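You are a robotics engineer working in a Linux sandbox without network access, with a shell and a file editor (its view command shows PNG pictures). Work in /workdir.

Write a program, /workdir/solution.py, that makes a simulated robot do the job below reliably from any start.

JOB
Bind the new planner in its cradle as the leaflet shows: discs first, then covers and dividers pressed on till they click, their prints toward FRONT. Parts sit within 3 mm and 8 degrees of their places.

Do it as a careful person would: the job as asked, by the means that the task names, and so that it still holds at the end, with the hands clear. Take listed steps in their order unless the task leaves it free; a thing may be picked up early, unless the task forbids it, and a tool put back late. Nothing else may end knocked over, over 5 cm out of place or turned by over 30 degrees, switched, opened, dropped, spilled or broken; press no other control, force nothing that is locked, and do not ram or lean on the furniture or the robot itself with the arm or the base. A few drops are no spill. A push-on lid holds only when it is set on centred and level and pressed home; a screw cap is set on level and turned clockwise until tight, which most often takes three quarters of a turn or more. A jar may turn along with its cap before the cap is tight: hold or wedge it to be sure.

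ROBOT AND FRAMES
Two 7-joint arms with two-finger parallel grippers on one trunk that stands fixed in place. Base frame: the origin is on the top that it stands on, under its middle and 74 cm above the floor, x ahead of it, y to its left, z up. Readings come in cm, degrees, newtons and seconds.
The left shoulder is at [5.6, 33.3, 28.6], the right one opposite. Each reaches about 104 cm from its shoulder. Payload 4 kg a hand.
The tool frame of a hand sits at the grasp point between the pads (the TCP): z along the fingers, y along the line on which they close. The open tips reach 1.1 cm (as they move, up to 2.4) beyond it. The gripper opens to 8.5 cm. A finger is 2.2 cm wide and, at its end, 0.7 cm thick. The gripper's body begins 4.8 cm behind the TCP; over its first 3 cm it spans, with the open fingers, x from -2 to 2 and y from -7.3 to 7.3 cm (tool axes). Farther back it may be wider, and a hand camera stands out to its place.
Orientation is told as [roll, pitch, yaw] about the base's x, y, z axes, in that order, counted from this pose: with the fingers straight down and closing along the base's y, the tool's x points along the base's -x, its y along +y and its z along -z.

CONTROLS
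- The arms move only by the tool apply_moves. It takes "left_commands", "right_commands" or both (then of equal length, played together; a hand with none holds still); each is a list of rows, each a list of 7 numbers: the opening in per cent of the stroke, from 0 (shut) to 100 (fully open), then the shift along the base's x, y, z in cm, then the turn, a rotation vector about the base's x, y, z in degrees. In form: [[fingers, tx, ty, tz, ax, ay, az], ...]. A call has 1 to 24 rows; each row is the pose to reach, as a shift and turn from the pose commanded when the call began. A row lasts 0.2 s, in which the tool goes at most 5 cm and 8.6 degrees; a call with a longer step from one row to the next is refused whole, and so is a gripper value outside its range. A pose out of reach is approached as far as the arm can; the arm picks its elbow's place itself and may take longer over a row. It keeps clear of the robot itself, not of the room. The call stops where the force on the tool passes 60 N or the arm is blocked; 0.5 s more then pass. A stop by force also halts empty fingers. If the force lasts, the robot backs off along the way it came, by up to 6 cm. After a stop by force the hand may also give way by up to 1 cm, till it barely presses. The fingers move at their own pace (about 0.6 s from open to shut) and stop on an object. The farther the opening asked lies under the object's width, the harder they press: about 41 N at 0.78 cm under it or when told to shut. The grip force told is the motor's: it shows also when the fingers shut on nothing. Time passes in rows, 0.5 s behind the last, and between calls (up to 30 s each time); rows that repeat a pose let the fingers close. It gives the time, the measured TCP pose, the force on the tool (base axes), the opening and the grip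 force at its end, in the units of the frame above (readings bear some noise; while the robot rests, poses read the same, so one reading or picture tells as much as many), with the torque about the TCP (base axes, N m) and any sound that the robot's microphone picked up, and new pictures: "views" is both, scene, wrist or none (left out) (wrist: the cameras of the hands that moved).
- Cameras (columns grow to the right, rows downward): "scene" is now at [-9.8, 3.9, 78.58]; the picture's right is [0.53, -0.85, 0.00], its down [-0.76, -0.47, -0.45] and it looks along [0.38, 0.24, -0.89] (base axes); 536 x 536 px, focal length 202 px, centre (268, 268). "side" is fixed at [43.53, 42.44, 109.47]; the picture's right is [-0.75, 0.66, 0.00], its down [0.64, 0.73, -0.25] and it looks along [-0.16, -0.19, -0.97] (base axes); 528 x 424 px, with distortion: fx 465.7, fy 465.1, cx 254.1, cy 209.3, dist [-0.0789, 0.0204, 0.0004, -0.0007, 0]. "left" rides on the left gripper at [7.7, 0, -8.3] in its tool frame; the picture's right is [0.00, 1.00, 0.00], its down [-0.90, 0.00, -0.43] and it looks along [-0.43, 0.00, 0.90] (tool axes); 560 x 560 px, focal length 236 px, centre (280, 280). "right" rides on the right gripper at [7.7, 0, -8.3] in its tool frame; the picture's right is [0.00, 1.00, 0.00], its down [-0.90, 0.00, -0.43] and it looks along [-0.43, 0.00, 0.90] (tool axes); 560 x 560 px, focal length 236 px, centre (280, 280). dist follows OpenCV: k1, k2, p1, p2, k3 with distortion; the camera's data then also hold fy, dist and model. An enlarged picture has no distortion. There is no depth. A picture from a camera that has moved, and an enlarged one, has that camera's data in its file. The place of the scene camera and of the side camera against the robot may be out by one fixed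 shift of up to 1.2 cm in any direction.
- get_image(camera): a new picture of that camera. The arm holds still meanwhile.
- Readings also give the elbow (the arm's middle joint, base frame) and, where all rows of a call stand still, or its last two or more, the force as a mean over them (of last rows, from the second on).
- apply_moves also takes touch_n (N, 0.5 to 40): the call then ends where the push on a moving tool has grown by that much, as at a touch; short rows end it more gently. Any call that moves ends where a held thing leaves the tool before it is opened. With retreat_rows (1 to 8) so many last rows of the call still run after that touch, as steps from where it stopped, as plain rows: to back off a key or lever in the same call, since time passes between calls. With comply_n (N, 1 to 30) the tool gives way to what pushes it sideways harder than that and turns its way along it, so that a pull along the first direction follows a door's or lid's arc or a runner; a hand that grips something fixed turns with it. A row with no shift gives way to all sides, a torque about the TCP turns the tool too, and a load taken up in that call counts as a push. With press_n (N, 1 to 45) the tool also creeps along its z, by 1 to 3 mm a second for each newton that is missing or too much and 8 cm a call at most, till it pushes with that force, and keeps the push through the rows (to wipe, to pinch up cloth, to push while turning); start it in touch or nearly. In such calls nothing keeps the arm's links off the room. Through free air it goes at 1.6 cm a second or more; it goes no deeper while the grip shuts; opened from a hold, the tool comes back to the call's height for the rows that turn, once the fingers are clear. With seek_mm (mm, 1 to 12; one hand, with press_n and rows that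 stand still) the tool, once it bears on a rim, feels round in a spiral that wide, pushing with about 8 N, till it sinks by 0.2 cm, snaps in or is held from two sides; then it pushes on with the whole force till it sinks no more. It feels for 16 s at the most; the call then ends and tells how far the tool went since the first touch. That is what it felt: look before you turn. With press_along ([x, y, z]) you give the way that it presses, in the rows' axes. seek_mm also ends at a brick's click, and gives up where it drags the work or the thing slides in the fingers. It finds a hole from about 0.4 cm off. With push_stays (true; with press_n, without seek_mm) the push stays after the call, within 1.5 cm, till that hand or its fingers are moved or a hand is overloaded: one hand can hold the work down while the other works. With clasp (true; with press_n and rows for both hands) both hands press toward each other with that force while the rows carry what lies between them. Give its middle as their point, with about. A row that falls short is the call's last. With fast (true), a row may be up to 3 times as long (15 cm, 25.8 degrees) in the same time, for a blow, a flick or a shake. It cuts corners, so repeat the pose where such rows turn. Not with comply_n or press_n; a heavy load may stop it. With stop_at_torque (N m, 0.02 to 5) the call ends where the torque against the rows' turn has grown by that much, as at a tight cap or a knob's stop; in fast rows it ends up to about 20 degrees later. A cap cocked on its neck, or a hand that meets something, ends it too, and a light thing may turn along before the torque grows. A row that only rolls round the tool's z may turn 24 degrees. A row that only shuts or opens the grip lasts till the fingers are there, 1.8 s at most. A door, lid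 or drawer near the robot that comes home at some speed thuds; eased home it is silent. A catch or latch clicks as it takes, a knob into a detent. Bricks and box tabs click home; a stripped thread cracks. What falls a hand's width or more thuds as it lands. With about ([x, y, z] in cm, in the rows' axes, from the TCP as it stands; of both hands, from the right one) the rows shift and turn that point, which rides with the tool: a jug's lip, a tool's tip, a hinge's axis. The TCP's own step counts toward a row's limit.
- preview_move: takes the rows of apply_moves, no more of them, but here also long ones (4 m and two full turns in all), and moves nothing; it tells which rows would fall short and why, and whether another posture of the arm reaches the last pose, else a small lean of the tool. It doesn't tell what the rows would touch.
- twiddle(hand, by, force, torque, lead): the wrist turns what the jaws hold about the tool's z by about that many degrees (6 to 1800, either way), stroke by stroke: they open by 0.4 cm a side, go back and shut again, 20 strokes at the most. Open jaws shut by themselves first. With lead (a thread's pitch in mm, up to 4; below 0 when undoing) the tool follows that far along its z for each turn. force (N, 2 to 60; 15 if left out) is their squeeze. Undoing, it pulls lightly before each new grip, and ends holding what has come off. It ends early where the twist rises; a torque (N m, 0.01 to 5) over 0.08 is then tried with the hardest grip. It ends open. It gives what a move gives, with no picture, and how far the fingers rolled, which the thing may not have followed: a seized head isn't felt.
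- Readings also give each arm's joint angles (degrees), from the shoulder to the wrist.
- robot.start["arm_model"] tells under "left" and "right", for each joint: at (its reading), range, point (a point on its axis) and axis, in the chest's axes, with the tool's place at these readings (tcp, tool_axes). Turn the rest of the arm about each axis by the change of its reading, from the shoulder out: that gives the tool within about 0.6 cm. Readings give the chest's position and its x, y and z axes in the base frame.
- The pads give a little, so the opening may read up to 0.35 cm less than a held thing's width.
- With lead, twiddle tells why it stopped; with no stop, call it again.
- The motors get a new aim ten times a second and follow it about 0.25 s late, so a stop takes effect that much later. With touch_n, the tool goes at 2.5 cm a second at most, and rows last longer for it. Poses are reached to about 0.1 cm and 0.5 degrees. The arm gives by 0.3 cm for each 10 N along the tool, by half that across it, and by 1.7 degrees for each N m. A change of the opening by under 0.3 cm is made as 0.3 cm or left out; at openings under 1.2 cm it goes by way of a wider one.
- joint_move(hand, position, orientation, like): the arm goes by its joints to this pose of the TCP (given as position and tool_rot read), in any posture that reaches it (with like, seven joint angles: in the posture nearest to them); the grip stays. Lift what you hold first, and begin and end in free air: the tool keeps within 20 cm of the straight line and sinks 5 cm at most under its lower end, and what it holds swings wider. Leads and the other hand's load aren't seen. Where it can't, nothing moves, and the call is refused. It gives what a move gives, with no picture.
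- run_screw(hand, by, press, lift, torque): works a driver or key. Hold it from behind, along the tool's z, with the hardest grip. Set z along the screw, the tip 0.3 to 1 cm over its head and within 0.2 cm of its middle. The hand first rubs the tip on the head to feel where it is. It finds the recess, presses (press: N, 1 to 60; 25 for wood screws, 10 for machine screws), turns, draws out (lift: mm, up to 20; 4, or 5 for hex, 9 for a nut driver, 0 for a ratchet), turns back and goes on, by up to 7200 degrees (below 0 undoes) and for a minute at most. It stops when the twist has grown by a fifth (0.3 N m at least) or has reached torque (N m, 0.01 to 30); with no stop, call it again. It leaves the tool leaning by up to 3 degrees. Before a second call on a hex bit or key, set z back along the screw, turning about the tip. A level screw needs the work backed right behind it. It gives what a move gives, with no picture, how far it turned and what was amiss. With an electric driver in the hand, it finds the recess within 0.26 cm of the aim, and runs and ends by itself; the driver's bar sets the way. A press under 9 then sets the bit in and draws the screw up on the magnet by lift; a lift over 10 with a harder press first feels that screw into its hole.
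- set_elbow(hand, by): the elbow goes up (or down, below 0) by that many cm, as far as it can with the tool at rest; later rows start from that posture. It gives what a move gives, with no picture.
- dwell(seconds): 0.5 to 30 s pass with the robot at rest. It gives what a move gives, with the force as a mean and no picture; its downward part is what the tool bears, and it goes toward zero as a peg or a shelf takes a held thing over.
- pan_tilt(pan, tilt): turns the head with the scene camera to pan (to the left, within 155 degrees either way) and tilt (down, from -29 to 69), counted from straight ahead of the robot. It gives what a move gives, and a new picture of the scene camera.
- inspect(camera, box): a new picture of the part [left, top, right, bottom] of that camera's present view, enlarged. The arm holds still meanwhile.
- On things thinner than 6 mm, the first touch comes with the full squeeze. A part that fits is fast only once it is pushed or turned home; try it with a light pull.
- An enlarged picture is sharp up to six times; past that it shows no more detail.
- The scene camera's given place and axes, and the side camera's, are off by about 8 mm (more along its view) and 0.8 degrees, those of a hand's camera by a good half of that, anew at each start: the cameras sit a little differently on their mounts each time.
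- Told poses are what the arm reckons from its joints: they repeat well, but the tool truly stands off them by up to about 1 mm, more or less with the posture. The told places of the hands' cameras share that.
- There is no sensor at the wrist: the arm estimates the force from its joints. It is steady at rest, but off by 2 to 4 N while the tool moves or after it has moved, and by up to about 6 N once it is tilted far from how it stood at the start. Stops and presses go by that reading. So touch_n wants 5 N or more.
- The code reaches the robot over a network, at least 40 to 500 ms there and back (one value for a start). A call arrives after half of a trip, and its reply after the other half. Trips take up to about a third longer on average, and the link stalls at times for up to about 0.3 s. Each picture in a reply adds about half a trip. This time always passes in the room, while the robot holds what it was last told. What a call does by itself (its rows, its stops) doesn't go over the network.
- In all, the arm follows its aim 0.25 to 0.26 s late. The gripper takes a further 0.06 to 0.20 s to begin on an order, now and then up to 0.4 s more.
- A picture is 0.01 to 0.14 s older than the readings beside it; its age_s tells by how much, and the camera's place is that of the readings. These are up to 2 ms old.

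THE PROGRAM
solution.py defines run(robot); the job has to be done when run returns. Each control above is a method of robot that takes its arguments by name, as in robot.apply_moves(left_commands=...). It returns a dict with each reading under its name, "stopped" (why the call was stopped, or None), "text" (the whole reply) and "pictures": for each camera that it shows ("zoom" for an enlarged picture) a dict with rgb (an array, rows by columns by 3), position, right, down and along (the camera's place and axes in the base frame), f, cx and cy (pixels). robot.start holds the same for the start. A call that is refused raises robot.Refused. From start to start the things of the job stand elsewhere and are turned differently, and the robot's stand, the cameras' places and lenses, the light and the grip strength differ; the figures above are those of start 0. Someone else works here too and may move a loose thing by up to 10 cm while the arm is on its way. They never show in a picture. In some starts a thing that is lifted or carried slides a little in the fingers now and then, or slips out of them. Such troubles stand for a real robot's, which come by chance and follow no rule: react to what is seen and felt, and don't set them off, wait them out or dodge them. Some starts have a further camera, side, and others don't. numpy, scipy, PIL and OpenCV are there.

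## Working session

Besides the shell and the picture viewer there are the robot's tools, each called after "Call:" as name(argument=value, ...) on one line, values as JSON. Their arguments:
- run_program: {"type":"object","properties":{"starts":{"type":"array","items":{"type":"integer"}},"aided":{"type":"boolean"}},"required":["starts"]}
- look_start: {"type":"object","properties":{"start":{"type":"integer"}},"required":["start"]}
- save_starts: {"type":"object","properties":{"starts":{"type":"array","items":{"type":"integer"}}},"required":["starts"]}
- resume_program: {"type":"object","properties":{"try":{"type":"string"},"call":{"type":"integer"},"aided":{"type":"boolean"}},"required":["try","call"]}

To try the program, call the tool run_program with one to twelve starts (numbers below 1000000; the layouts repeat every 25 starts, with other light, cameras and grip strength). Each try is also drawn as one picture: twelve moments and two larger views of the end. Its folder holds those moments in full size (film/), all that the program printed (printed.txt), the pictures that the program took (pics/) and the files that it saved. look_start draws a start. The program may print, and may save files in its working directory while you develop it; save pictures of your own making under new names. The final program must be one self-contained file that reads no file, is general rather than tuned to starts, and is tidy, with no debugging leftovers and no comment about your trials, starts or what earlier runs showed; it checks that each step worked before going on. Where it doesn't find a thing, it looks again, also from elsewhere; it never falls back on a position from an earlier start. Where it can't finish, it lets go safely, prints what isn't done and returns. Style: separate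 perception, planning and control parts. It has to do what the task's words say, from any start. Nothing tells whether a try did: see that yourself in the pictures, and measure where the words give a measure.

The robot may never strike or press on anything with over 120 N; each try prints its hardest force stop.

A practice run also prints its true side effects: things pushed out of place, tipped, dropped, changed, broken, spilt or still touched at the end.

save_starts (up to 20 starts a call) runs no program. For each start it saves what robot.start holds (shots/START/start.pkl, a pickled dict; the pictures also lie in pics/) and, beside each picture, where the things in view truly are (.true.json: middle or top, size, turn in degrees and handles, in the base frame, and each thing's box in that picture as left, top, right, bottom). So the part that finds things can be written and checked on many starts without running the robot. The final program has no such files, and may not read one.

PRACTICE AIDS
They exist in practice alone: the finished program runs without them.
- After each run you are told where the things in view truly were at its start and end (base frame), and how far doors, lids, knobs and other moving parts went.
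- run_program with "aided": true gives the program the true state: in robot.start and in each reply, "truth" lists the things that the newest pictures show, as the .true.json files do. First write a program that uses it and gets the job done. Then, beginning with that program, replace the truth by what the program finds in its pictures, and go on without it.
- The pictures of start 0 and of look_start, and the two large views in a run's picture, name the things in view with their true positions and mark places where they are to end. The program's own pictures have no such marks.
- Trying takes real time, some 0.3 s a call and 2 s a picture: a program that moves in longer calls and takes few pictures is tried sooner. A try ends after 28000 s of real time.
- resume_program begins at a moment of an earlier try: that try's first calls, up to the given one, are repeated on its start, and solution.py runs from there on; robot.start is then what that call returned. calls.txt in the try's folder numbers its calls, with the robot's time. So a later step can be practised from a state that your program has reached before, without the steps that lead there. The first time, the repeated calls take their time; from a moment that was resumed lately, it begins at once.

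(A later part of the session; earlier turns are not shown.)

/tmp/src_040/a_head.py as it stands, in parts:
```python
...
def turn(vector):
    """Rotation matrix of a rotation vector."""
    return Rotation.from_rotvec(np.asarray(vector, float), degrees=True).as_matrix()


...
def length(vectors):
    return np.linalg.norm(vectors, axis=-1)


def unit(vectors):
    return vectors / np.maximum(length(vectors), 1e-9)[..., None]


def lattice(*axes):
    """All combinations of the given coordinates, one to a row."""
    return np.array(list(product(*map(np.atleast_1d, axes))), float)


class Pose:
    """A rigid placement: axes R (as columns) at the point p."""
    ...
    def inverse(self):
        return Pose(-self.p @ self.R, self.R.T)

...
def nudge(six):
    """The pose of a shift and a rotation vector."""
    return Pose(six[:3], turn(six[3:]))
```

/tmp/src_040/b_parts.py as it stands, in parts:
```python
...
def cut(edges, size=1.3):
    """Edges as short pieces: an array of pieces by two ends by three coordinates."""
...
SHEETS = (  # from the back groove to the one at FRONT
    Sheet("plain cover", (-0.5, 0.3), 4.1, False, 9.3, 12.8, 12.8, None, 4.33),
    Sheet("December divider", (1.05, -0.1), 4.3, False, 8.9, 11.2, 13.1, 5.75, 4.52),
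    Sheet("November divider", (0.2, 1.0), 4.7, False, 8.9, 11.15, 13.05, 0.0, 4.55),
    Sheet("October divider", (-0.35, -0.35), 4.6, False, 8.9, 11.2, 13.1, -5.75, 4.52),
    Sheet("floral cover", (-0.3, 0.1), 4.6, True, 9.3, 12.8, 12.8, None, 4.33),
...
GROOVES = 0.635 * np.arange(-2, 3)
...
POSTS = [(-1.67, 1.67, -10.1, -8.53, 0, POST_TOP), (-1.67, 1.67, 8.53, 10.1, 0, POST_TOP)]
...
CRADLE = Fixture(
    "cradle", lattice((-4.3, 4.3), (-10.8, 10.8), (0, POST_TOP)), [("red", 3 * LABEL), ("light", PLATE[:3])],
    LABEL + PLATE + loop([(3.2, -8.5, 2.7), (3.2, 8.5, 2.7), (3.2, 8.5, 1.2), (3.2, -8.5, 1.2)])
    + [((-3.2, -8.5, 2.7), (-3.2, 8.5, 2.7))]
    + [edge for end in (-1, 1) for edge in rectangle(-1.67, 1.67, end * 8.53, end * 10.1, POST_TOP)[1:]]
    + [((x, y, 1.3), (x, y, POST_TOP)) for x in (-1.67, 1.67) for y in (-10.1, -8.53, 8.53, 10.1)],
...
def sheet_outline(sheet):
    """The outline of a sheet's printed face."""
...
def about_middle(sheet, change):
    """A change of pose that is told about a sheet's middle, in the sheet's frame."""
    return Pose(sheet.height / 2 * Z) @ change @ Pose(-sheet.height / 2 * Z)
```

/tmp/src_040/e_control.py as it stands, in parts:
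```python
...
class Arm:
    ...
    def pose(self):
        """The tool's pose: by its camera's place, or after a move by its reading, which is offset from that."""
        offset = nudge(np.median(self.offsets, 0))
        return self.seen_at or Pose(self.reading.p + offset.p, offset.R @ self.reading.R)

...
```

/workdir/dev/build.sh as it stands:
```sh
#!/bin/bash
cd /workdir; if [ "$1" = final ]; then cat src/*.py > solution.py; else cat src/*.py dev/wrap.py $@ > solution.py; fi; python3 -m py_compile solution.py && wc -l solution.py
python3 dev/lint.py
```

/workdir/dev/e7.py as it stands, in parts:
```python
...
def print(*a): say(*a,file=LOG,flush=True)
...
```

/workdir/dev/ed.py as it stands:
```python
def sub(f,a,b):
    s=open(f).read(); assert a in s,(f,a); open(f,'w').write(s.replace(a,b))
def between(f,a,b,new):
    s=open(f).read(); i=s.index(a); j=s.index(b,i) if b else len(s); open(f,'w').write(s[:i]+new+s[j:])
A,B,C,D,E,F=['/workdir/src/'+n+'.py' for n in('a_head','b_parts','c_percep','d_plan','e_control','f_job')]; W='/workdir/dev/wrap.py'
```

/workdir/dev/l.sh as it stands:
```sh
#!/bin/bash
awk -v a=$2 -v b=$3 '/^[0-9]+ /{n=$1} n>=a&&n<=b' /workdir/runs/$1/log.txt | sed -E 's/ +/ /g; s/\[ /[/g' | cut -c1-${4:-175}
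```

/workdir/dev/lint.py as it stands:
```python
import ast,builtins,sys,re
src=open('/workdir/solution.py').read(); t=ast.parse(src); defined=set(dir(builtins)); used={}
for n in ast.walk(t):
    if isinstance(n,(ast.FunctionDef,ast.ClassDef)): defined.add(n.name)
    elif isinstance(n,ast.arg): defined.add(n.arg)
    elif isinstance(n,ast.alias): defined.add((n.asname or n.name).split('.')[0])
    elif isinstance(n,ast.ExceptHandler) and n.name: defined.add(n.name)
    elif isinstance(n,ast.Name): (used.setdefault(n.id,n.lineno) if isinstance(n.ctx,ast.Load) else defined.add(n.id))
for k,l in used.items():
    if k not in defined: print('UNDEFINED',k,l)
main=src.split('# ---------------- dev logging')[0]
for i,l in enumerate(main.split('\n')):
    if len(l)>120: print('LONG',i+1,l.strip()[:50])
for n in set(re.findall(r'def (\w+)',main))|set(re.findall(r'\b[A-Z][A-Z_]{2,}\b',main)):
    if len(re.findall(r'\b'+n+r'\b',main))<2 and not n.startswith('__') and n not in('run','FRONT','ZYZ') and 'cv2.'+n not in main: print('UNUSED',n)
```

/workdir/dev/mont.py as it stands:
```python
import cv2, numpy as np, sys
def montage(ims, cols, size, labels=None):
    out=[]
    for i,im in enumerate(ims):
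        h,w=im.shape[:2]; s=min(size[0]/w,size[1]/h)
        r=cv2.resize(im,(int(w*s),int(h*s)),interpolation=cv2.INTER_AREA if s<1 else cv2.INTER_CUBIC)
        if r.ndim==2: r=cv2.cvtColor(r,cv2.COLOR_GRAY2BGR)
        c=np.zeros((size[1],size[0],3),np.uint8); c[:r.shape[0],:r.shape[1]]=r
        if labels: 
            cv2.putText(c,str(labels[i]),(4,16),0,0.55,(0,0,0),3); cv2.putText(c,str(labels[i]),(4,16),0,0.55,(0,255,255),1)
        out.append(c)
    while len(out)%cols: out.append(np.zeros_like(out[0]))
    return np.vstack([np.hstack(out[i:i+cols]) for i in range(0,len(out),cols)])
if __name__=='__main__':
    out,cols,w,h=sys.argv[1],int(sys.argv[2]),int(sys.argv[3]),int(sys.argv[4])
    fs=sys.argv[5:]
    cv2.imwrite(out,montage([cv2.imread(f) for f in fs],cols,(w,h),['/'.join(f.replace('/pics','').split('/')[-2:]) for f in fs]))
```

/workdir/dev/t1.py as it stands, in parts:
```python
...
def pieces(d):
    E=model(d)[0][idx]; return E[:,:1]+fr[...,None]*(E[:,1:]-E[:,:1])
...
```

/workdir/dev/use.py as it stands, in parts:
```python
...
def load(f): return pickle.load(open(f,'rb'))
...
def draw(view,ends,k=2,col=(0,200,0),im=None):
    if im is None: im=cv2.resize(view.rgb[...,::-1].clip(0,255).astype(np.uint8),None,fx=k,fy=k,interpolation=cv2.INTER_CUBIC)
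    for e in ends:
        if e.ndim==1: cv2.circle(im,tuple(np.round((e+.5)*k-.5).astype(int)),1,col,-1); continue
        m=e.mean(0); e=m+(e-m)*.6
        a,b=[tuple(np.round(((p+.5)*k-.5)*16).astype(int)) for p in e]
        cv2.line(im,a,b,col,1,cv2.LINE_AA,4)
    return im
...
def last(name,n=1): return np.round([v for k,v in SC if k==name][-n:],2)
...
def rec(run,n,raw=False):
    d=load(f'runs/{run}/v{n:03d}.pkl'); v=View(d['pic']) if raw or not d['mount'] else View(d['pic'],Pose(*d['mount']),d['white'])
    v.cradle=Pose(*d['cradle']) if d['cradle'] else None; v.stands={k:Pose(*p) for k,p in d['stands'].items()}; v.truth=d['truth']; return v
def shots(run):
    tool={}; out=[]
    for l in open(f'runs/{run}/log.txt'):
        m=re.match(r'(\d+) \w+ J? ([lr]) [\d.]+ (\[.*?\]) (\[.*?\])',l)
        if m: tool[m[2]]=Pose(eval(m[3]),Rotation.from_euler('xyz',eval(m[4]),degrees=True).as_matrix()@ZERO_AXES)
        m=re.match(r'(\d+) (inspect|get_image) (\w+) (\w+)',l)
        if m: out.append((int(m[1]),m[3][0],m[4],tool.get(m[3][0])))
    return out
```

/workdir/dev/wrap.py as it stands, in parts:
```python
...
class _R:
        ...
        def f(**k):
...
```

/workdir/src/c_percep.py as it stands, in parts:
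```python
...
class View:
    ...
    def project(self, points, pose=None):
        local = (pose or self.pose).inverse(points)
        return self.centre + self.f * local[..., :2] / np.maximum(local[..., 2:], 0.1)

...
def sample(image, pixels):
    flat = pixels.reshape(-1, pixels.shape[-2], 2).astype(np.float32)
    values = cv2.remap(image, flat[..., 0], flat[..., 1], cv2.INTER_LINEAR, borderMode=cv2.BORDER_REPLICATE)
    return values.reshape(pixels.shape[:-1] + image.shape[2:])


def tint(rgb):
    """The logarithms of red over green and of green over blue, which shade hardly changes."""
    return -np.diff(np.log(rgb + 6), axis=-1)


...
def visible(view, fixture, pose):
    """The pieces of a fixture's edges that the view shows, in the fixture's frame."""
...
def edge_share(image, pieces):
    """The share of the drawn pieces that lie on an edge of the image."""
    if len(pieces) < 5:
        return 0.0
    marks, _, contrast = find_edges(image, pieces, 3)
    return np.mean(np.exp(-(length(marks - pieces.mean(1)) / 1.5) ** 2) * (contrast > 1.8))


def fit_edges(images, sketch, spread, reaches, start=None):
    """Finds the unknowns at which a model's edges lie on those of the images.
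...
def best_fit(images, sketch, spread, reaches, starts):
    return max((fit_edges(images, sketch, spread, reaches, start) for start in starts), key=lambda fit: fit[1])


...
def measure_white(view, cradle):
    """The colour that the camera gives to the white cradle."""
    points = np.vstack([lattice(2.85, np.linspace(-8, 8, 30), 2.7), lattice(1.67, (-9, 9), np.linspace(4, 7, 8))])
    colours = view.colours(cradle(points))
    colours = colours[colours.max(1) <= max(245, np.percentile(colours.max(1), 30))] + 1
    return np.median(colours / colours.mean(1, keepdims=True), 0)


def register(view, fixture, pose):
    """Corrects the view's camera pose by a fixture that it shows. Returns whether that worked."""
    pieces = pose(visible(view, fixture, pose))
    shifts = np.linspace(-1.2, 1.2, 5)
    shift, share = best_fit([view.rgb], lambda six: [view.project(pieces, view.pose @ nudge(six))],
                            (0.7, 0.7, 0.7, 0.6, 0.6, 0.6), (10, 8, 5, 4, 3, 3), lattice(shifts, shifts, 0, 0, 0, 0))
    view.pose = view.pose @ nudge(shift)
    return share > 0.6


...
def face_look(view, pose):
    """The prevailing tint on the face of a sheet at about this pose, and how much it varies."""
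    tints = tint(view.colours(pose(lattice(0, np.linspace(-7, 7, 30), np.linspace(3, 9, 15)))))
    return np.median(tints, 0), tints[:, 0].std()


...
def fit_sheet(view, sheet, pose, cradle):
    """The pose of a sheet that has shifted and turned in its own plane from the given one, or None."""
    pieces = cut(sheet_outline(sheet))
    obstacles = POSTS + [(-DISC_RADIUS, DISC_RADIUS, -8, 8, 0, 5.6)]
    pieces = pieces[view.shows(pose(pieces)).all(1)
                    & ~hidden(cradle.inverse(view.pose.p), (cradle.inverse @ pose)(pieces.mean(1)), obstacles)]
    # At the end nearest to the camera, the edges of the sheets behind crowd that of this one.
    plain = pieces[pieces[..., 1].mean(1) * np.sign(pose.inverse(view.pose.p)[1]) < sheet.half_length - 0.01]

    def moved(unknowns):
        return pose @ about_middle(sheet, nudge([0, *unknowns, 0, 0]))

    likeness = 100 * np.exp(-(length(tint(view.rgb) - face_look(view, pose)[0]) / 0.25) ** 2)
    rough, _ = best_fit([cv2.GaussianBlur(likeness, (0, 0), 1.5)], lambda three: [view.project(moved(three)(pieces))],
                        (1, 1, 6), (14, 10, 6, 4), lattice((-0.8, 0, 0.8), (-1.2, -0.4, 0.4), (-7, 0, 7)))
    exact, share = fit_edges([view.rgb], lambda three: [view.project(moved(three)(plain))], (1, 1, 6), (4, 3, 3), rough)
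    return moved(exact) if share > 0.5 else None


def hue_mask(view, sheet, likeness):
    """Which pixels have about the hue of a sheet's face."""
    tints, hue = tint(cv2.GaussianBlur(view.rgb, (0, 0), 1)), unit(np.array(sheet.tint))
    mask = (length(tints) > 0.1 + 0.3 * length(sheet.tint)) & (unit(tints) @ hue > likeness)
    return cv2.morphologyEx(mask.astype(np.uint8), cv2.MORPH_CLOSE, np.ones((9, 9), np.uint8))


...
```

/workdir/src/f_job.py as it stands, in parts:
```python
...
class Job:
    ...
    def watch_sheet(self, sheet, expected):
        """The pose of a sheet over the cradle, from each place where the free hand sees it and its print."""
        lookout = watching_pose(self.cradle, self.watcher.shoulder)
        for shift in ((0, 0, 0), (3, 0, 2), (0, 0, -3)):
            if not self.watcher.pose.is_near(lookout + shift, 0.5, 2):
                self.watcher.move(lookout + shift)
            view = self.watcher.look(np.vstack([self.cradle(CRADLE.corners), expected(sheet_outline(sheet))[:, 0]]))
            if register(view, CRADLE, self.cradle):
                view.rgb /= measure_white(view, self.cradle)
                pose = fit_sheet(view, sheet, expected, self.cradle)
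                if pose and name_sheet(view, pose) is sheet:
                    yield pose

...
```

View /tmp/a.png

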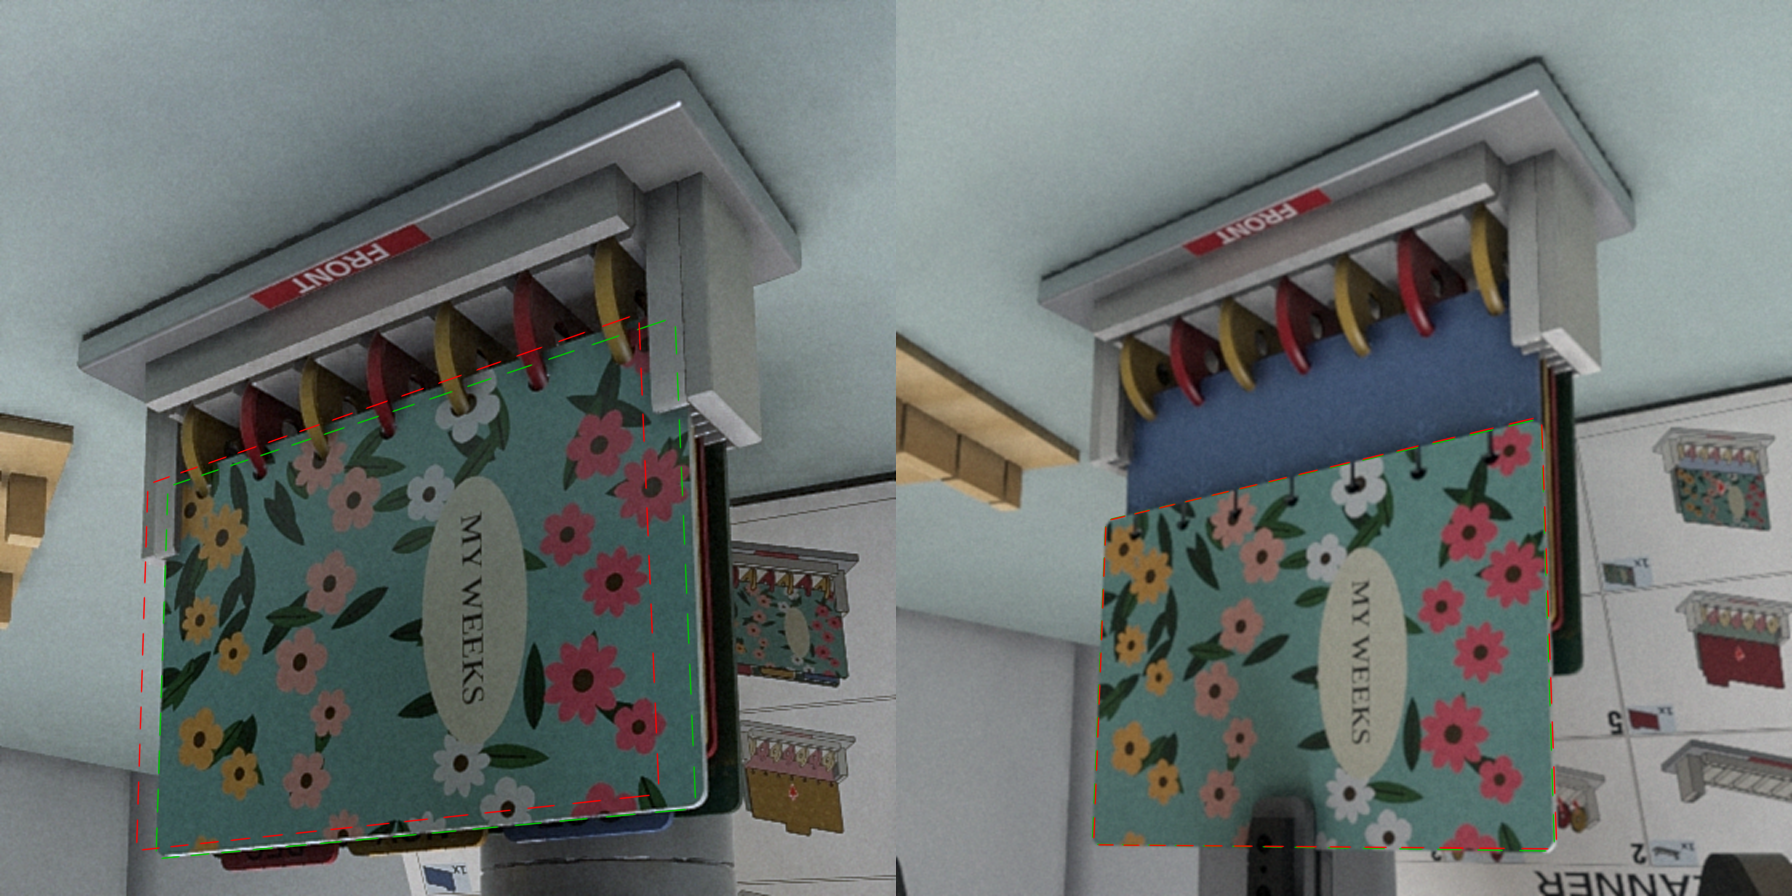

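```bash
cd /workdir; cat > dev/evreg.py <<'E'
exec(open('dev/use.py').read())
from multiprocessing import Pool
cv2.setNumThreads(1)
def one(run):
    out=[]
    for n,side,who,tool in shots(run):
        if who!='watch_sheet': continue
        v=rec(run,n); c=v.cradle; before=v.pose.inverse@c; ok=register(v,CRADLE,c)
        d=before.inverse@v.pose.inverse@c
        out.append([n,ok,last('best_fit')[0],*d(7*Z)-7*Z])
    o=np.array(out); med=np.median(o[:,3:],0); dev=o[:,3:]-med; bad=(abs(dev[:,1])>0.4)|(o[:,1]==0)
    return f"{run} n={len(o)} med {med} share {np.median(o[:,2]):.2f}/{o[:,2].min():.2f} sd {dev[~bad].std(0)} bad "+' '.join(f"{int(a[0])}:{a[2]:.2f}:{b[1]:.1f}" for a,b in zip(o[bad],dev[bad]))
runs=[d[5:] for p in sys.argv[1:] for d in sorted(glob.glob(f'runs/{p}*'))]
with Pool(2) as p:
    for r in p.imap(one,runs): print(r)
E
time OMP_NUM_THREADS=1 python3 dev/evreg.py 044 025
```

```text
044_start125 n=35 med [ 0.58  0.22 -0.07] share 0.86/0.84 sd [0.02 0.04 0.02] bad 
044_start126 n=29 med [ 0.66 -0.06  0.28] share 0.79/0.74 sd [0.24 0.1  0.2 ] bad 245:0.81:0.7 333:0.76:1.2 356:0.76:0.8 389:0.75:0.7 407:0.79:0.7 409:0.75:0.8 439:0.75:1.1 443:0.75:1.2
044_start127 n=20 med [ 0.14  0.43 -0.  ] share 0.85/0.82 sd [0.06 0.05 0.04] bad 
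044_start128 n=20 med [0.35 0.63 0.19] share 0.85/0.82 sd [0.04 0.03 0.01] bad 
044_start129 n=20 med [-0.55 -0.38  0.08] share 0.88/0.86 sd [0.07 0.09 0.05] bad 
044_start130 n=20 med [ 0.03  0.26 -0.61] share 0.87/0.84 sd [0.04 0.03 0.03] bad 
044_start131 n=20 med [ 0.06 -0.31  0.19] share 0.88/0.86 sd [0.07 0.06 0.05] bad 
044_start132 n=20 med [-0.47  0.08 -0.26] share 0.87/0.84 sd [0.07 0.06 0.05] bad 
025_start104 n=23 med [-0.47 -0.6  -0.3 ] share 0.49/0.44 sd [0.06 0.07 0.04] bad 218:0.45:-0.3 220:0.48:0.0 222:0.45:-0.2 239:0.45:-0.3 241:0.50:-0.4 243:0.45:-0.4 260:0.44:-0.4 262:0.50:0.0 264:0.45:-0.2 281:0.45:-0.3 283:0.49:0.0 285:0.45:-0.4 302:0.48:-0.2 304:0.49:0.5 306:0.45:-0.2
025_start107 n=20 med [-0.04  0.28  0.22] share 0.87/0.85 sd [0.06 0.06 0.04] bad 
025_start114 n=20 med [-0.15 -0.42 -0.07] share 0.88/0.86 sd [0.06 0.04 0.05] bad 
025_start116 n=20 med [ 0.25  0.11 -0.19] share 0.86/0.84 sd [0.06 0.06 0.05] bad 
025_start117 n=20 med [-0.82 -0.47 -0.25] share 0.87/0.84 sd [0.04 0.03 0.03] bad 
025_start118 n=20 med [-0.39 -0.05 -0.28] share 0.86/0.85 sd [0.02 0.03 0.02] bad 
025_start119 n=20 med [-0.21 -0.52 -0.56] share 0.88/0.87 sd [0.06 0.07 0.05] bad 
025_start120 n=22 med [-0.17  0.33 -0.58] share 0.87/0.84 sd [0.05 0.06 0.04] bad 
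025_start121 n=20 med [-1.22 -0.17  0.14] share 0.87/0.84 sd [0.04 0.02 0.03] bad 
025_start122 n=20 med [ 0.37  0.04 -0.14] share 0.84/0.83 sd [0.07 0.06 0.05] bad 
025_start123 n=20 med [ 0.28  0.23 -0.21] share 0.85/0.82 sd [0.04 0.03 0.02] bad 
025_start124 n=22 med [-0.32  0.34  0.52] share 0.86/0.84 sd [0.05 0.05 0.03] bad 
real	0m45.266s
user	1m26.002s
sys	0m0.395s
```

```bash
cd /workdir; cat > dev/t8.py <<'E'
exec(open('dev/use.py').read())
ims=[]
for run,n in (('044_start126',161),('044_start126',333),('044_start126',439),('044_start126',434)):
    v=rec(run,n); c=v.cradle; pieces=c(visible(v,CRADLE,c))
    sh=np.linspace(-2.4,2.4,9)
    fits=[(fit_edges([v.rgb],lambda six:[v.project(pieces,v.pose@nudge(six))],(0.7,0.7,0.7,0.6,0.6,0.6),(10,8,5,4,3,3),s),s) for s in lattice(sh,sh,0,0,0,0)]
    fits.sort(key=lambda f:-f[0][1]); print(n,len(pieces),v.f)
    for (u,s),st in fits[:6]: print('  ',round(s,2),u,st[:2])
    ims.append(draw(v,v.project(pieces,v.pose@nudge(fits[0][0][0])),1.6))
cv2.imwrite('/tmp/a.png',np.hstack(ims[1:3])[:600])
E
python3 dev/t8.py
```

```text
161 94 764.9
   0.84 [ 0.1  -0.04  1.05  0.51  0.33  0.4 ] [0. 0.]
   0.73 [ 0.4   0.14  0.14  0.12 -0.31  0.07] [0.  0.6]
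   0.72 [ 1.24  0.01 -0.29  0.54  0.58  0.54] [ 1.8 -0.6]
   0.71 [-0.34  0.08  0.64 -0.12 -0.41  0.23] [-0.6  0.6]
   0.71 [ 0.85  0.01 -0.25 -0.02 -0.29  0.29] [0.6 0. ]
   0.7 [ 1.09 -0.02 -0.28  0.27  0.24  0.48] [ 1.2 -0.6]
333 94 764.9
   0.76 [ 0.58  0.38 -0.86  0.19  0.24  0.45] [1.2 0. ]
   0.75 [ 0.49  0.07  0.25  0.04 -0.43  0.17] [0.  0.6]
   0.74 [ 0.48  0.07  0.24  0.03 -0.42  0.17] [0. 0.]
   0.72 [ 0.88  0.08 -0.21  0.05 -0.3   0.33] [0.6 0. ]
   0.7 [ 1.33 -0.02 -0.15  0.52  0.46  0.53] [ 1.8 -0.6]
   0.67 [-0.44  0.23  0.57 -0.01 -0.25  0.25] [-0.6  0.6]
439 94 769.3
   0.75 [ 0.99 -0.02  0.04  0.38  0.33  0.46] [ 1.2 -0.6]
   0.75 [ 0.42  0.08  0.34  0.11 -0.29  0.16] [0.  0.6]
   0.73 [ 0.37  0.05  0.37  0.09 -0.23  0.21] [0. 0.]
   0.73 [ 0.88 -0.02 -0.12 -0.03 -0.31  0.3 ] [0.6 0. ]
   0.7 [ 0.78  0.19 -0.54  0.08 -0.03  0.2 ] [1.2 0. ]
   0.7 [ 0.44  1.47 -0.01 -0.27  0.06  0.57] [0.6 1.8]
434 94 642.3
   0.89 [ 0.09 -0.12  1.08  0.35  0.35  0.53] [0. 0.]
   0.8 [ 0.28 -0.05  0.57  0.08 -0.06  0.38] [0.  0.6]
   0.76 [ 0.51  0.33  1.13 -0.09 -0.21  0.19] [0.6 1.2]
   0.76 [ 0.88 -0.04 -0.12 -0.07 -0.31  0.35] [1.2 0. ]
   0.76 [ 0.87 -0.04 -0.12 -0.07 -0.31  0.36] [0.6 0. ]
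   0.74 [ 1.17 -0.09 -0.01  0.27  0.16  0.43] [ 1.2 -0.6]
```

View /tmp/a.png

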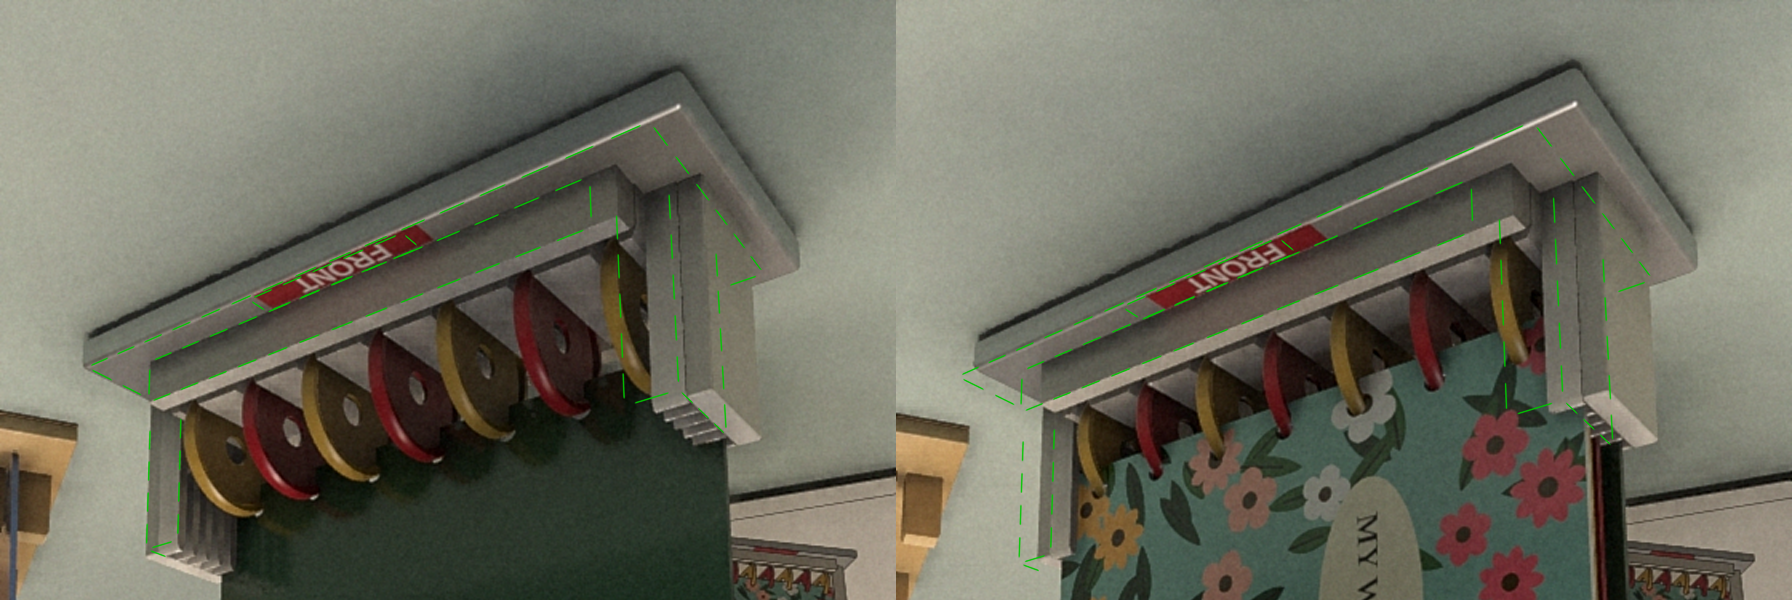

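```bash
cd /workdir; cat > /tmp/e.py <<'E'
exec(open('/workdir/dev/ed.py').read())
sub(C,'''    shifts = np.linspace(-1.2, 1.2, 5)
    shift, share = best_fit([view.rgb], lambda six: [view.project(pieces, view.pose @ nudge(six))],
                            (0.7, 0.7, 0.7, 0.6, 0.6, 0.6), (10, 8, 5, 4, 3, 3), lattice(shifts, shifts, 0, 0, 0, 0))
    view.pose = view.pose @ nudge(shift)
''','''    sight = unit(view.pose.inverse(pose.p))
    for across, along in (np.linspace(-1.5, 1.5, 7), 0), ((-0.4, 0, 0.4), (-1.6, -0.8, 0, 0.8, 1.6)):
        starts = [(*shift, 0, 0, 0) for shift in lattice(across, across, along) @ [X, Y, sight]]
        shift, share = best_fit([view.rgb], lambda six: [view.project(pieces, view.pose @ nudge(six))],
                                (0.7, 0.7, 0.7, 0.6, 0.6, 0.6), (10, 8, 5, 4, 3, 3), starts)
        view.pose = view.pose @ nudge(shift)
''')
sub(F,'''                view.rgb /= measure_white(view, self.cradle)
''','''                self.watcher.mount = view.told.inverse @ view.pose
                view.rgb /= measure_white(view, self.cradle)
''')
E
python3 /tmp/e.py; time OMP_NUM_THREADS=1 python3 dev/evreg.py 044 022
cat > dev/evsheet.py <<'E'
exec(open('dev/use.py').read())
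from multiprocessing import Pool
cv2.setNumThreads(1)
def cases(run):
    f=f'/tmp/cases_{run}.pkl'
    if os.path.exists(f): return load(f)
    out=[]; L=open(f'runs/{run}/log.txt').read()
    for n,side,who,tool in shots(run):
        if who!='watch_sheet': continue
        m=re.search(rf'\n{n} inspect.*\n.*\n.*\n.*name_sheet (\w+ \w+)',L)
        if not m: continue
        k=[s.name for s in SHEETS].index(m[1]); v=rec(run,n)
        T=[t for t in v.truth or [] if m[1].lower() in t['name']]; C=[t for t in v.truth or [] if 'cradle' in t['name']]
        if T and C and abs(T[0]['centre'][0]-C[0]['centre'][0]-GROOVES[k])<.3 and register(v,CRADLE,v.cradle): out.append((n,k,v.pose.p,v.pose.R,np.array(T[0]['centre'])-np.array(C[0]['centre'])*(1,1,0)))
    pickle.dump(out,open(f,'wb')); return out
def one(run):
    rng=np.random.default_rng(1); out=[]
    for n,k,p,R,T in cases(run):
        v=rec(run,n); v.pose=Pose(p,R); c=v.cradle; v.rgb/=measure_white(v,c); s=SHEETS[k]
        for amp in (0.1,0.5,1):
            e=c@Pose((GROOVES[k],T[1]+amp*rng.uniform(-.8,.8),T[2]-s.height/2+amp*rng.uniform(-.3,1)))@about_middle(s,Pose(R=turn(amp*rng.uniform(-6,6)*X)))
            f=fit_sheet(v,s,e,c); d=(c.inverse@f)(s.height/2*Z)-T if f else np.full(3,9.)
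            out.append((run,n,k,amp,d[1],d[2]))
    return out
runs=[d[5:] for p in sys.argv[1:] for d in sorted(glob.glob(f'runs/{p}*'))]
with Pool(2) as p: R=[x for r in p.imap(one,runs) for x in r]
for k in range(5):
    d=np.array([r[4:] for r in R if r[2]==k]); med=np.median(d,0); bad=abs(d-med).max(1)>.25
    print(k,len(d),med,d[~bad].std(0),'bad',bad.sum(),[f'{r[0][9:]}/{r[1]}/{r[3]}:{r[4]:.1f},{r[5]:.1f}' for r,b in zip([r for r in R if r[2]==k],bad) if b][:12])
E
time OMP_NUM_THREADS=1 python3 dev/evsheet.py 044 025 022
```

```text
044_start125 n=35 med [ 0.56  0.22 -0.08] share 0.87/0.84 sd [0.02 0.04 0.02] bad 
044_start126 n=29 med [ 1.01 -0.23  0.54] share 0.85/0.83 sd [0.05 0.05 0.02] bad 
044_start127 n=20 med [ 0.11  0.41 -0.03] share 0.86/0.84 sd [0.07 0.05 0.04] bad 
044_start128 n=20 med [0.3  0.62 0.15] share 0.87/0.85 sd [0.07 0.05 0.05] bad 
044_start129 n=20 med [-0.58 -0.4   0.07] share 0.89/0.86 sd [0.09 0.1  0.06] bad 
044_start130 n=20 med [-0.    0.28 -0.64] share 0.87/0.84 sd [0.03 0.03 0.03] bad 
044_start131 n=20 med [ 0.05 -0.32  0.18] share 0.89/0.87 sd [0.08 0.06 0.06] bad 
044_start132 n=20 med [-0.53  0.06 -0.3 ] share 0.87/0.85 sd [0.06 0.06 0.05] bad 
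022_start100 n=26 med [ 0.54 -0.56  0.37] share 0.86/0.84 sd [0.02 0.04 0.02] bad 
022_start103 n=31 med [-0.11  0.39  0.37] share 0.85/0.84 sd [0.05 0.07 0.04] bad 
022_start104 n=15 med [-0.28 -0.45 -0.11] share 0.85/0.83 sd [0.03 0.04 0.02] bad 
022_start107 n=15 med [0.03 0.35 0.29] share 0.85/0.85 sd [0.04 0.03 0.03] bad 
022_start109 n=26 med [ 0.17  0.02 -0.05] share 0.86/0.84 sd [0.06 0.02 0.04] bad 
022_start111 n=26 med [-0.04  0.18 -0.03] share 0.86/0.84 sd [0.07 0.06 0.05] bad 
022_start112 n=23 med [ 0.08 -1.09  0.06] share 0.87/0.84 sd [0.03 0.03 0.02] bad 
022_start113 n=28 med [-0.5  -0.02 -0.18] share 0.89/0.87 sd [0.07 0.03 0.05] bad 
0 336 [0.01 0.04] [0.06 0.05] bad 2 ['112/184/0.1:9.0,9.0', '112/184/0.5:9.0,9.0']
1 342 [-0.01  0.03] [0.05 0.06] bad 3 ['121/178/0.1:0.3,-0.0', '121/178/0.5:0.3,-0.0', '121/178/1:0.3,-0.0']
2 345 [-0.01  0.06] [0.06 0.05] bad 10 ['117/203/1:-0.0,1.1', '113/208/0.1:-0.3,-0.0', '113/208/0.5:-0.3,-0.0', '113/208/1:-0.3,-0.0', '113/210/0.1:-0.3,-0.1', '113/210/0.5:-0.3,-0.1', '113/210/1:-0.3,-0.1', '113/213/0.1:-0.3,-0.1', '113/213/0.5:-0.3,-0.1', '113/213/1:-0.3,-0.1']
3 330 [0.01 0.07] [0.06 0.05] bad 0 []
4 354 [0.04 0.08] [0.09 0.07] bad 2 ['125/275/1:-1.3,0.1', '125/348/0.1:-0.9,0.1']multiprocessing.pool.RemoteTraceback: 
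"""
Traceback (most recent call last):
  File "/workdir/dev/evreg.py", line 11, in one
    o=np.array(out); med=np.median(o[:,3:],0); dev=o[:,3:]-med; bad=(abs(dev[:,1])>0.4)|(o[:,1]==0)
                                   ~^^^^^^
IndexError: too many indices for array: array is 1-dimensional, but 2 were indexed
"""

The above exception was the direct cause of the following exception:

Traceback (most recent call last):
  File "/workdir/dev/evreg.py", line 15, in <module>
    for r in p.imap(one,runs): print(r)
             ~~~~~~^^^^^^^^^^
IndexError: too many indices for array: array is 1-dimensional, but 2 were indexed

real	2m54.994s
user	5m33.688s
sys	0m0.604s

real	5m29.020s
user	10m40.760s
sys	0m0.608s
```

```bash
cd /workdir; cat > /tmp/e.py <<'E'
exec(open('/workdir/dev/ed.py').read())
between(C,"    likeness = 100 * np.exp(-(length(tint(view.rgb)","def hue_mask",'''    likeness = 100 * np.exp(-(length(tint(view.rgb) - face_look(view, pose)[0]) / 0.25) ** 2)
    likeness, fits = cv2.GaussianBlur(likeness, (0, 0), 1.5), []
    for start in lattice(np.linspace(-1, 1, 5), (-1.4, -0.7, 0, 0.7), (-6, 0, 6)):
        rough, _ = fit_edges([likeness], lambda three: [view.project(moved(three)(pieces))], (1, 1, 6), (12, 7), start)
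        exact, share = fit_edges([view.rgb], lambda three: [view.project(moved(three)(plain))], (1, 1, 6), (5, 3, 3),
                                 rough)
        fits.append((share + edge_share(likeness / 8, view.project(moved(exact)(pieces))), share, moved(exact)))
    _, share, found = max(fits, key=lambda fit: fit[0])
    return found if share > 0.5 else None


''')
E
python3 /tmp/e.py; time OMP_NUM_THREADS=1 python3 dev/evsheet.py 044 025 022
cat > dev/t8.py <<'E'
exec(open('dev/use.py').read())
ims=[]
for run,n in (('022_start112',184),('022_start113',208),('025_start121',178)):
    _,k,p,R,T=[x for x in load(f'/tmp/cases_{run}.pkl') if x[0]==n][0]
    v=rec(run,n); c=v.cradle; v.pose=Pose(p,R); v.rgb/=measure_white(v,c); s=SHEETS[k]
    e=c@Pose((GROOVES[k],T[1],T[2]-s.height/2)); print(T)
    im=draw(v,v.project(c(visible(v,CRADLE,c))),1.1); ims.append(draw(v,v.project(e(cut(sheet_outline(s)))),1.1,(0,0,255),im))
cv2.imwrite('/tmp/a.png',np.hstack(ims))
E
python3 dev/t8.py
```

```text
0 336 [0.01 0.04] [0.06 0.05] bad 2 ['112/184/0.1:9.0,9.0', '112/184/0.5:9.0,9.0']
1 342 [-0.01  0.04] [0.05 0.06] bad 6 ['120/178/0.1:-0.1,1.1', '120/178/0.5:-0.1,1.1', '120/178/1:-0.1,0.8', '121/178/0.1:0.3,-0.0', '121/178/0.5:0.3,-0.0', '121/178/1:0.3,-0.0']
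2 345 [-0.01  0.05] [0.06 0.05] bad 9 ['113/208/0.1:-0.3,-0.0', '113/208/0.5:-0.3,-0.0', '113/208/1:-0.3,-0.0', '113/210/0.1:-0.3,-0.1', '113/210/0.5:-0.3,-0.1', '113/210/1:-0.3,-0.1', '113/213/0.1:-0.3,-0.1', '113/213/0.5:-0.3,-0.1', '113/213/1:-0.3,-0.1']
3 330 [0.01 0.07] [0.06 0.05] bad 0 []
4 354 [0.04 0.07] [0.09 0.07] bad 1 ['125/295/1:-0.7,0.0']
[-1.2  0.  10.7]
[ 0.1  0.2 16.3]
[-0.7  0.  16.2]
real	4m9.716s
user	8m12.488s
sys	0m0.743s
```

View /tmp/a.png

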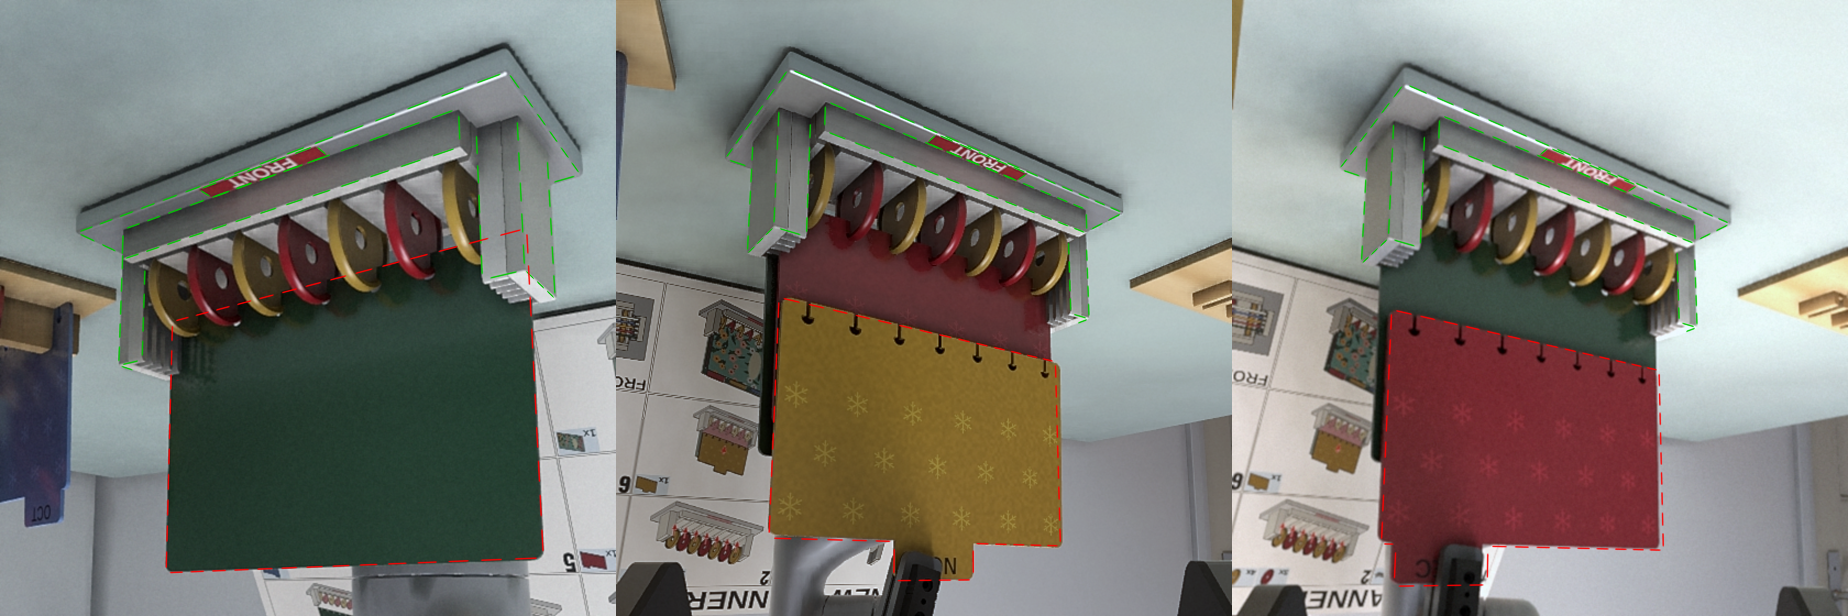

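```bash
cd /workdir; cat > /tmp/e.py <<'E'
exec(open('/workdir/dev/ed.py').read())
between(C,"    likeness = 100 * np.exp(-(length(tint(view.rgb)","def hue_mask",'''    likeness = 100 * np.exp(-(length(tint(view.rgb) - face_look(view, pose)[0]) / 0.25) ** 2)
    likeness, fits = cv2.GaussianBlur(likeness, (0, 0), 1.5), []
    beside = pieces.mean(1) + np.multiply.outer((-0.25, 0.25), np.cross(unit(pieces[:, 1] - pieces[:, 0]), X))
    for start in lattice(np.linspace(-1, 1, 5), (-1.4, -0.7, 0, 0.7), (-6, 0, 6)):
        rough, _ = fit_edges([likeness], lambda three: [view.project(moved(three)(pieces))], spread, (12, 7), start)
        exact, share = fit_edges([view.rgb], lambda three: [view.project(moved(three)(plain))], spread, (5, 3), rough)
        inside, outside = sample(likeness, view.project(moved(exact)(beside))).mean(1)
        fits.append((share + (inside - outside) / 50, share, moved(exact)))
    _, share, found = max(fits, key=lambda fit: fit[0])
    return found if share > 0.5 else None


''')
sub(C,'''    pieces = cut(sheet_outline(sheet))
    obstacles = POSTS''','''    pieces, spread = cut(sheet_outline(sheet)), (1, 1, 6)
    obstacles = POSTS''')
E
python3 /tmp/e.py; time OMP_NUM_THREADS=1 python3 dev/evsheet.py 044 025 022 | sed -E "s/'(113|121)[^']*',? ?//g"; dev/l.sh 044_start126 168 236 170 | grep "spot_sheet\|fit_loose\|fit_fixture\|take"
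```

```text
0 336 [0.01 0.04] [0.06 0.05] bad 2 ['112/184/0.1:9.0,9.0', '112/184/0.5:9.0,9.0']
1 342 [-0.01  0.03] [0.05 0.06] bad 3 []
2 345 [-0.01  0.06] [0.06 0.05] bad 9 []
3 330 [0.01 0.07] [0.06 0.05] bad 0 []
4 354 [0.03 0.08] [0.09 0.07] bad 0 []
 * spot_sheet <[24.31 53.83 8.98] [-99.84 10.14 45.92]> 
 * fit_loose_sheet None None
 * spot_sheet <[27.71 57.44 6.48] [-95.92 -13.5 92.91]> 
 * fit_loose_sheet None None
 * spot_sheet <[24.83 64.91 9.86] [-1.59 -99.13 79.21]> 
 * fit_loose_sheet None None
 * spot_sheet <[23.69 64.09 10.59] [-149.93 -40.72 -82. ]> 
 * fit_loose_sheet None None
 * fit_fixture <[21.73 63.28 0. ] [0. 0. 30.73]> 0.93 
232 take_sheet l 348.0 [28.03, 60.77, 18.17] [-0.1, 11.8, -59.2] F [-0.4, -2.8, -0.2] gap 3.45 q [-30 14 14 118 11 46 -85]
234 take l 350.7 [28.0, 60.73, 14.08] [0.2, 12.1, -59.2] F [-0.8, -1.3, 0.5] gap 3.45 q [-30 19 15 122 12 38 -86]
235 take l 352.1 [28.01, 60.73, 14.09] [0.2, 12.1, -59.2] F [-0.8, -1.3, 0.4] gap 0.23 q [-30 19 15 122 12 38 -86]
236 take_sheet l 353.8 [27.96, 60.74, 32.79] [0.1, 12.1, -59.3] F [-0.8, -1.2, -2.1] gap 0.0 q [-27 4 15 100 11 74 -81] STOP row 5 (left hand): the held thing left the to
 !! Mishap it slipped out of the fingers ['take_sheet', 'move', 'drive']
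real	3m26.072s
user	6m44.679s
sys	0m0.794s
```

```bash
cd /workdir; dev/build.sh; rm -rf /tmp/src_044; cp -r src /tmp/src_044
```

```text
1684 solution.py
```

Call:
run_program(starts=[126])

```text
start 126: the program ran to its end; ended at 477 s after 287 calls; force stops 0; side effects: none; picture: runs/045_start126/film.png
truly, at the start (base frame, cm): binding cradle middle [18.0, 33.0, 3.6], turned 90.0 degrees; gold binding disc middle [24.9, 9.2, 3.0], turned -171.0 degrees; red binding disc middle [26.9, -4.2, 3.0], turned -171.0 degrees; gold binding disc middle [17.3, 5.7, 3.0], turned -171.0 degrees; red binding disc middle [18.0, 1.3, 3.0], turned -171.0 degrees; gold binding disc middle [26.2, 0.3, 3.0], turned -171.0 degrees; red binding disc middle [25.6, 4.7, 3.0], turned -171.0 degrees; gold binding disc middle [18.7, -3.1, 3.0], turned -171.0 degrees; plain cover middle [25.5, 65.7, 7.2], turned 121.0 degrees; december divider middle [18.2, 61.4, 7.4], turned 121.0 degrees; november divider middle [28.8, 67.6, 7.3], turned 121.0 degrees; october divider middle [14.3, 59.1, 7.4], turned 121.0 degrees; floral cover middle [21.9, 63.5, 7.2], turned 121.0 degrees; cover rack middle [21.7, 63.4, 1.7], turned 121.0 degrees; disc board middle [21.9, 1.9, 1.0], turned 99.0 degrees
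truly, at the end (base frame, cm): binding cradle middle [18.0, 33.0, 3.6], turned 90.0 degrees; gold binding disc middle [18.0, 25.4, 3.4], turned 0.0 degrees; red binding disc middle [18.0, 38.1, 3.4], turned -180.0 degrees; gold binding disc middle [18.0, 30.5, 3.4], turned 0.0 degrees; red binding disc middle [18.1, 33.0, 3.4], turned 180.0 degrees; gold binding disc middle [18.2, 40.6, 3.4], turned 0.0 degrees; red binding disc middle [18.1, 27.9, 3.4], turned -180.0 degrees; gold binding disc middle [18.1, 35.5, 3.4], turned -180.0 degrees; plain cover middle [16.8, 33.0, 10.7], turned 90.0 degrees; december divider middle [17.4, 33.0, 11.1], turned 90.0 degrees; november divider middle [18.0, 33.0, 11.1], turned 90.0 degrees; october divider middle [18.6, 33.0, 11.1], turned 90.0 degrees; floral cover middle [19.2, 33.0, 10.7], turned 90.0 degrees
```

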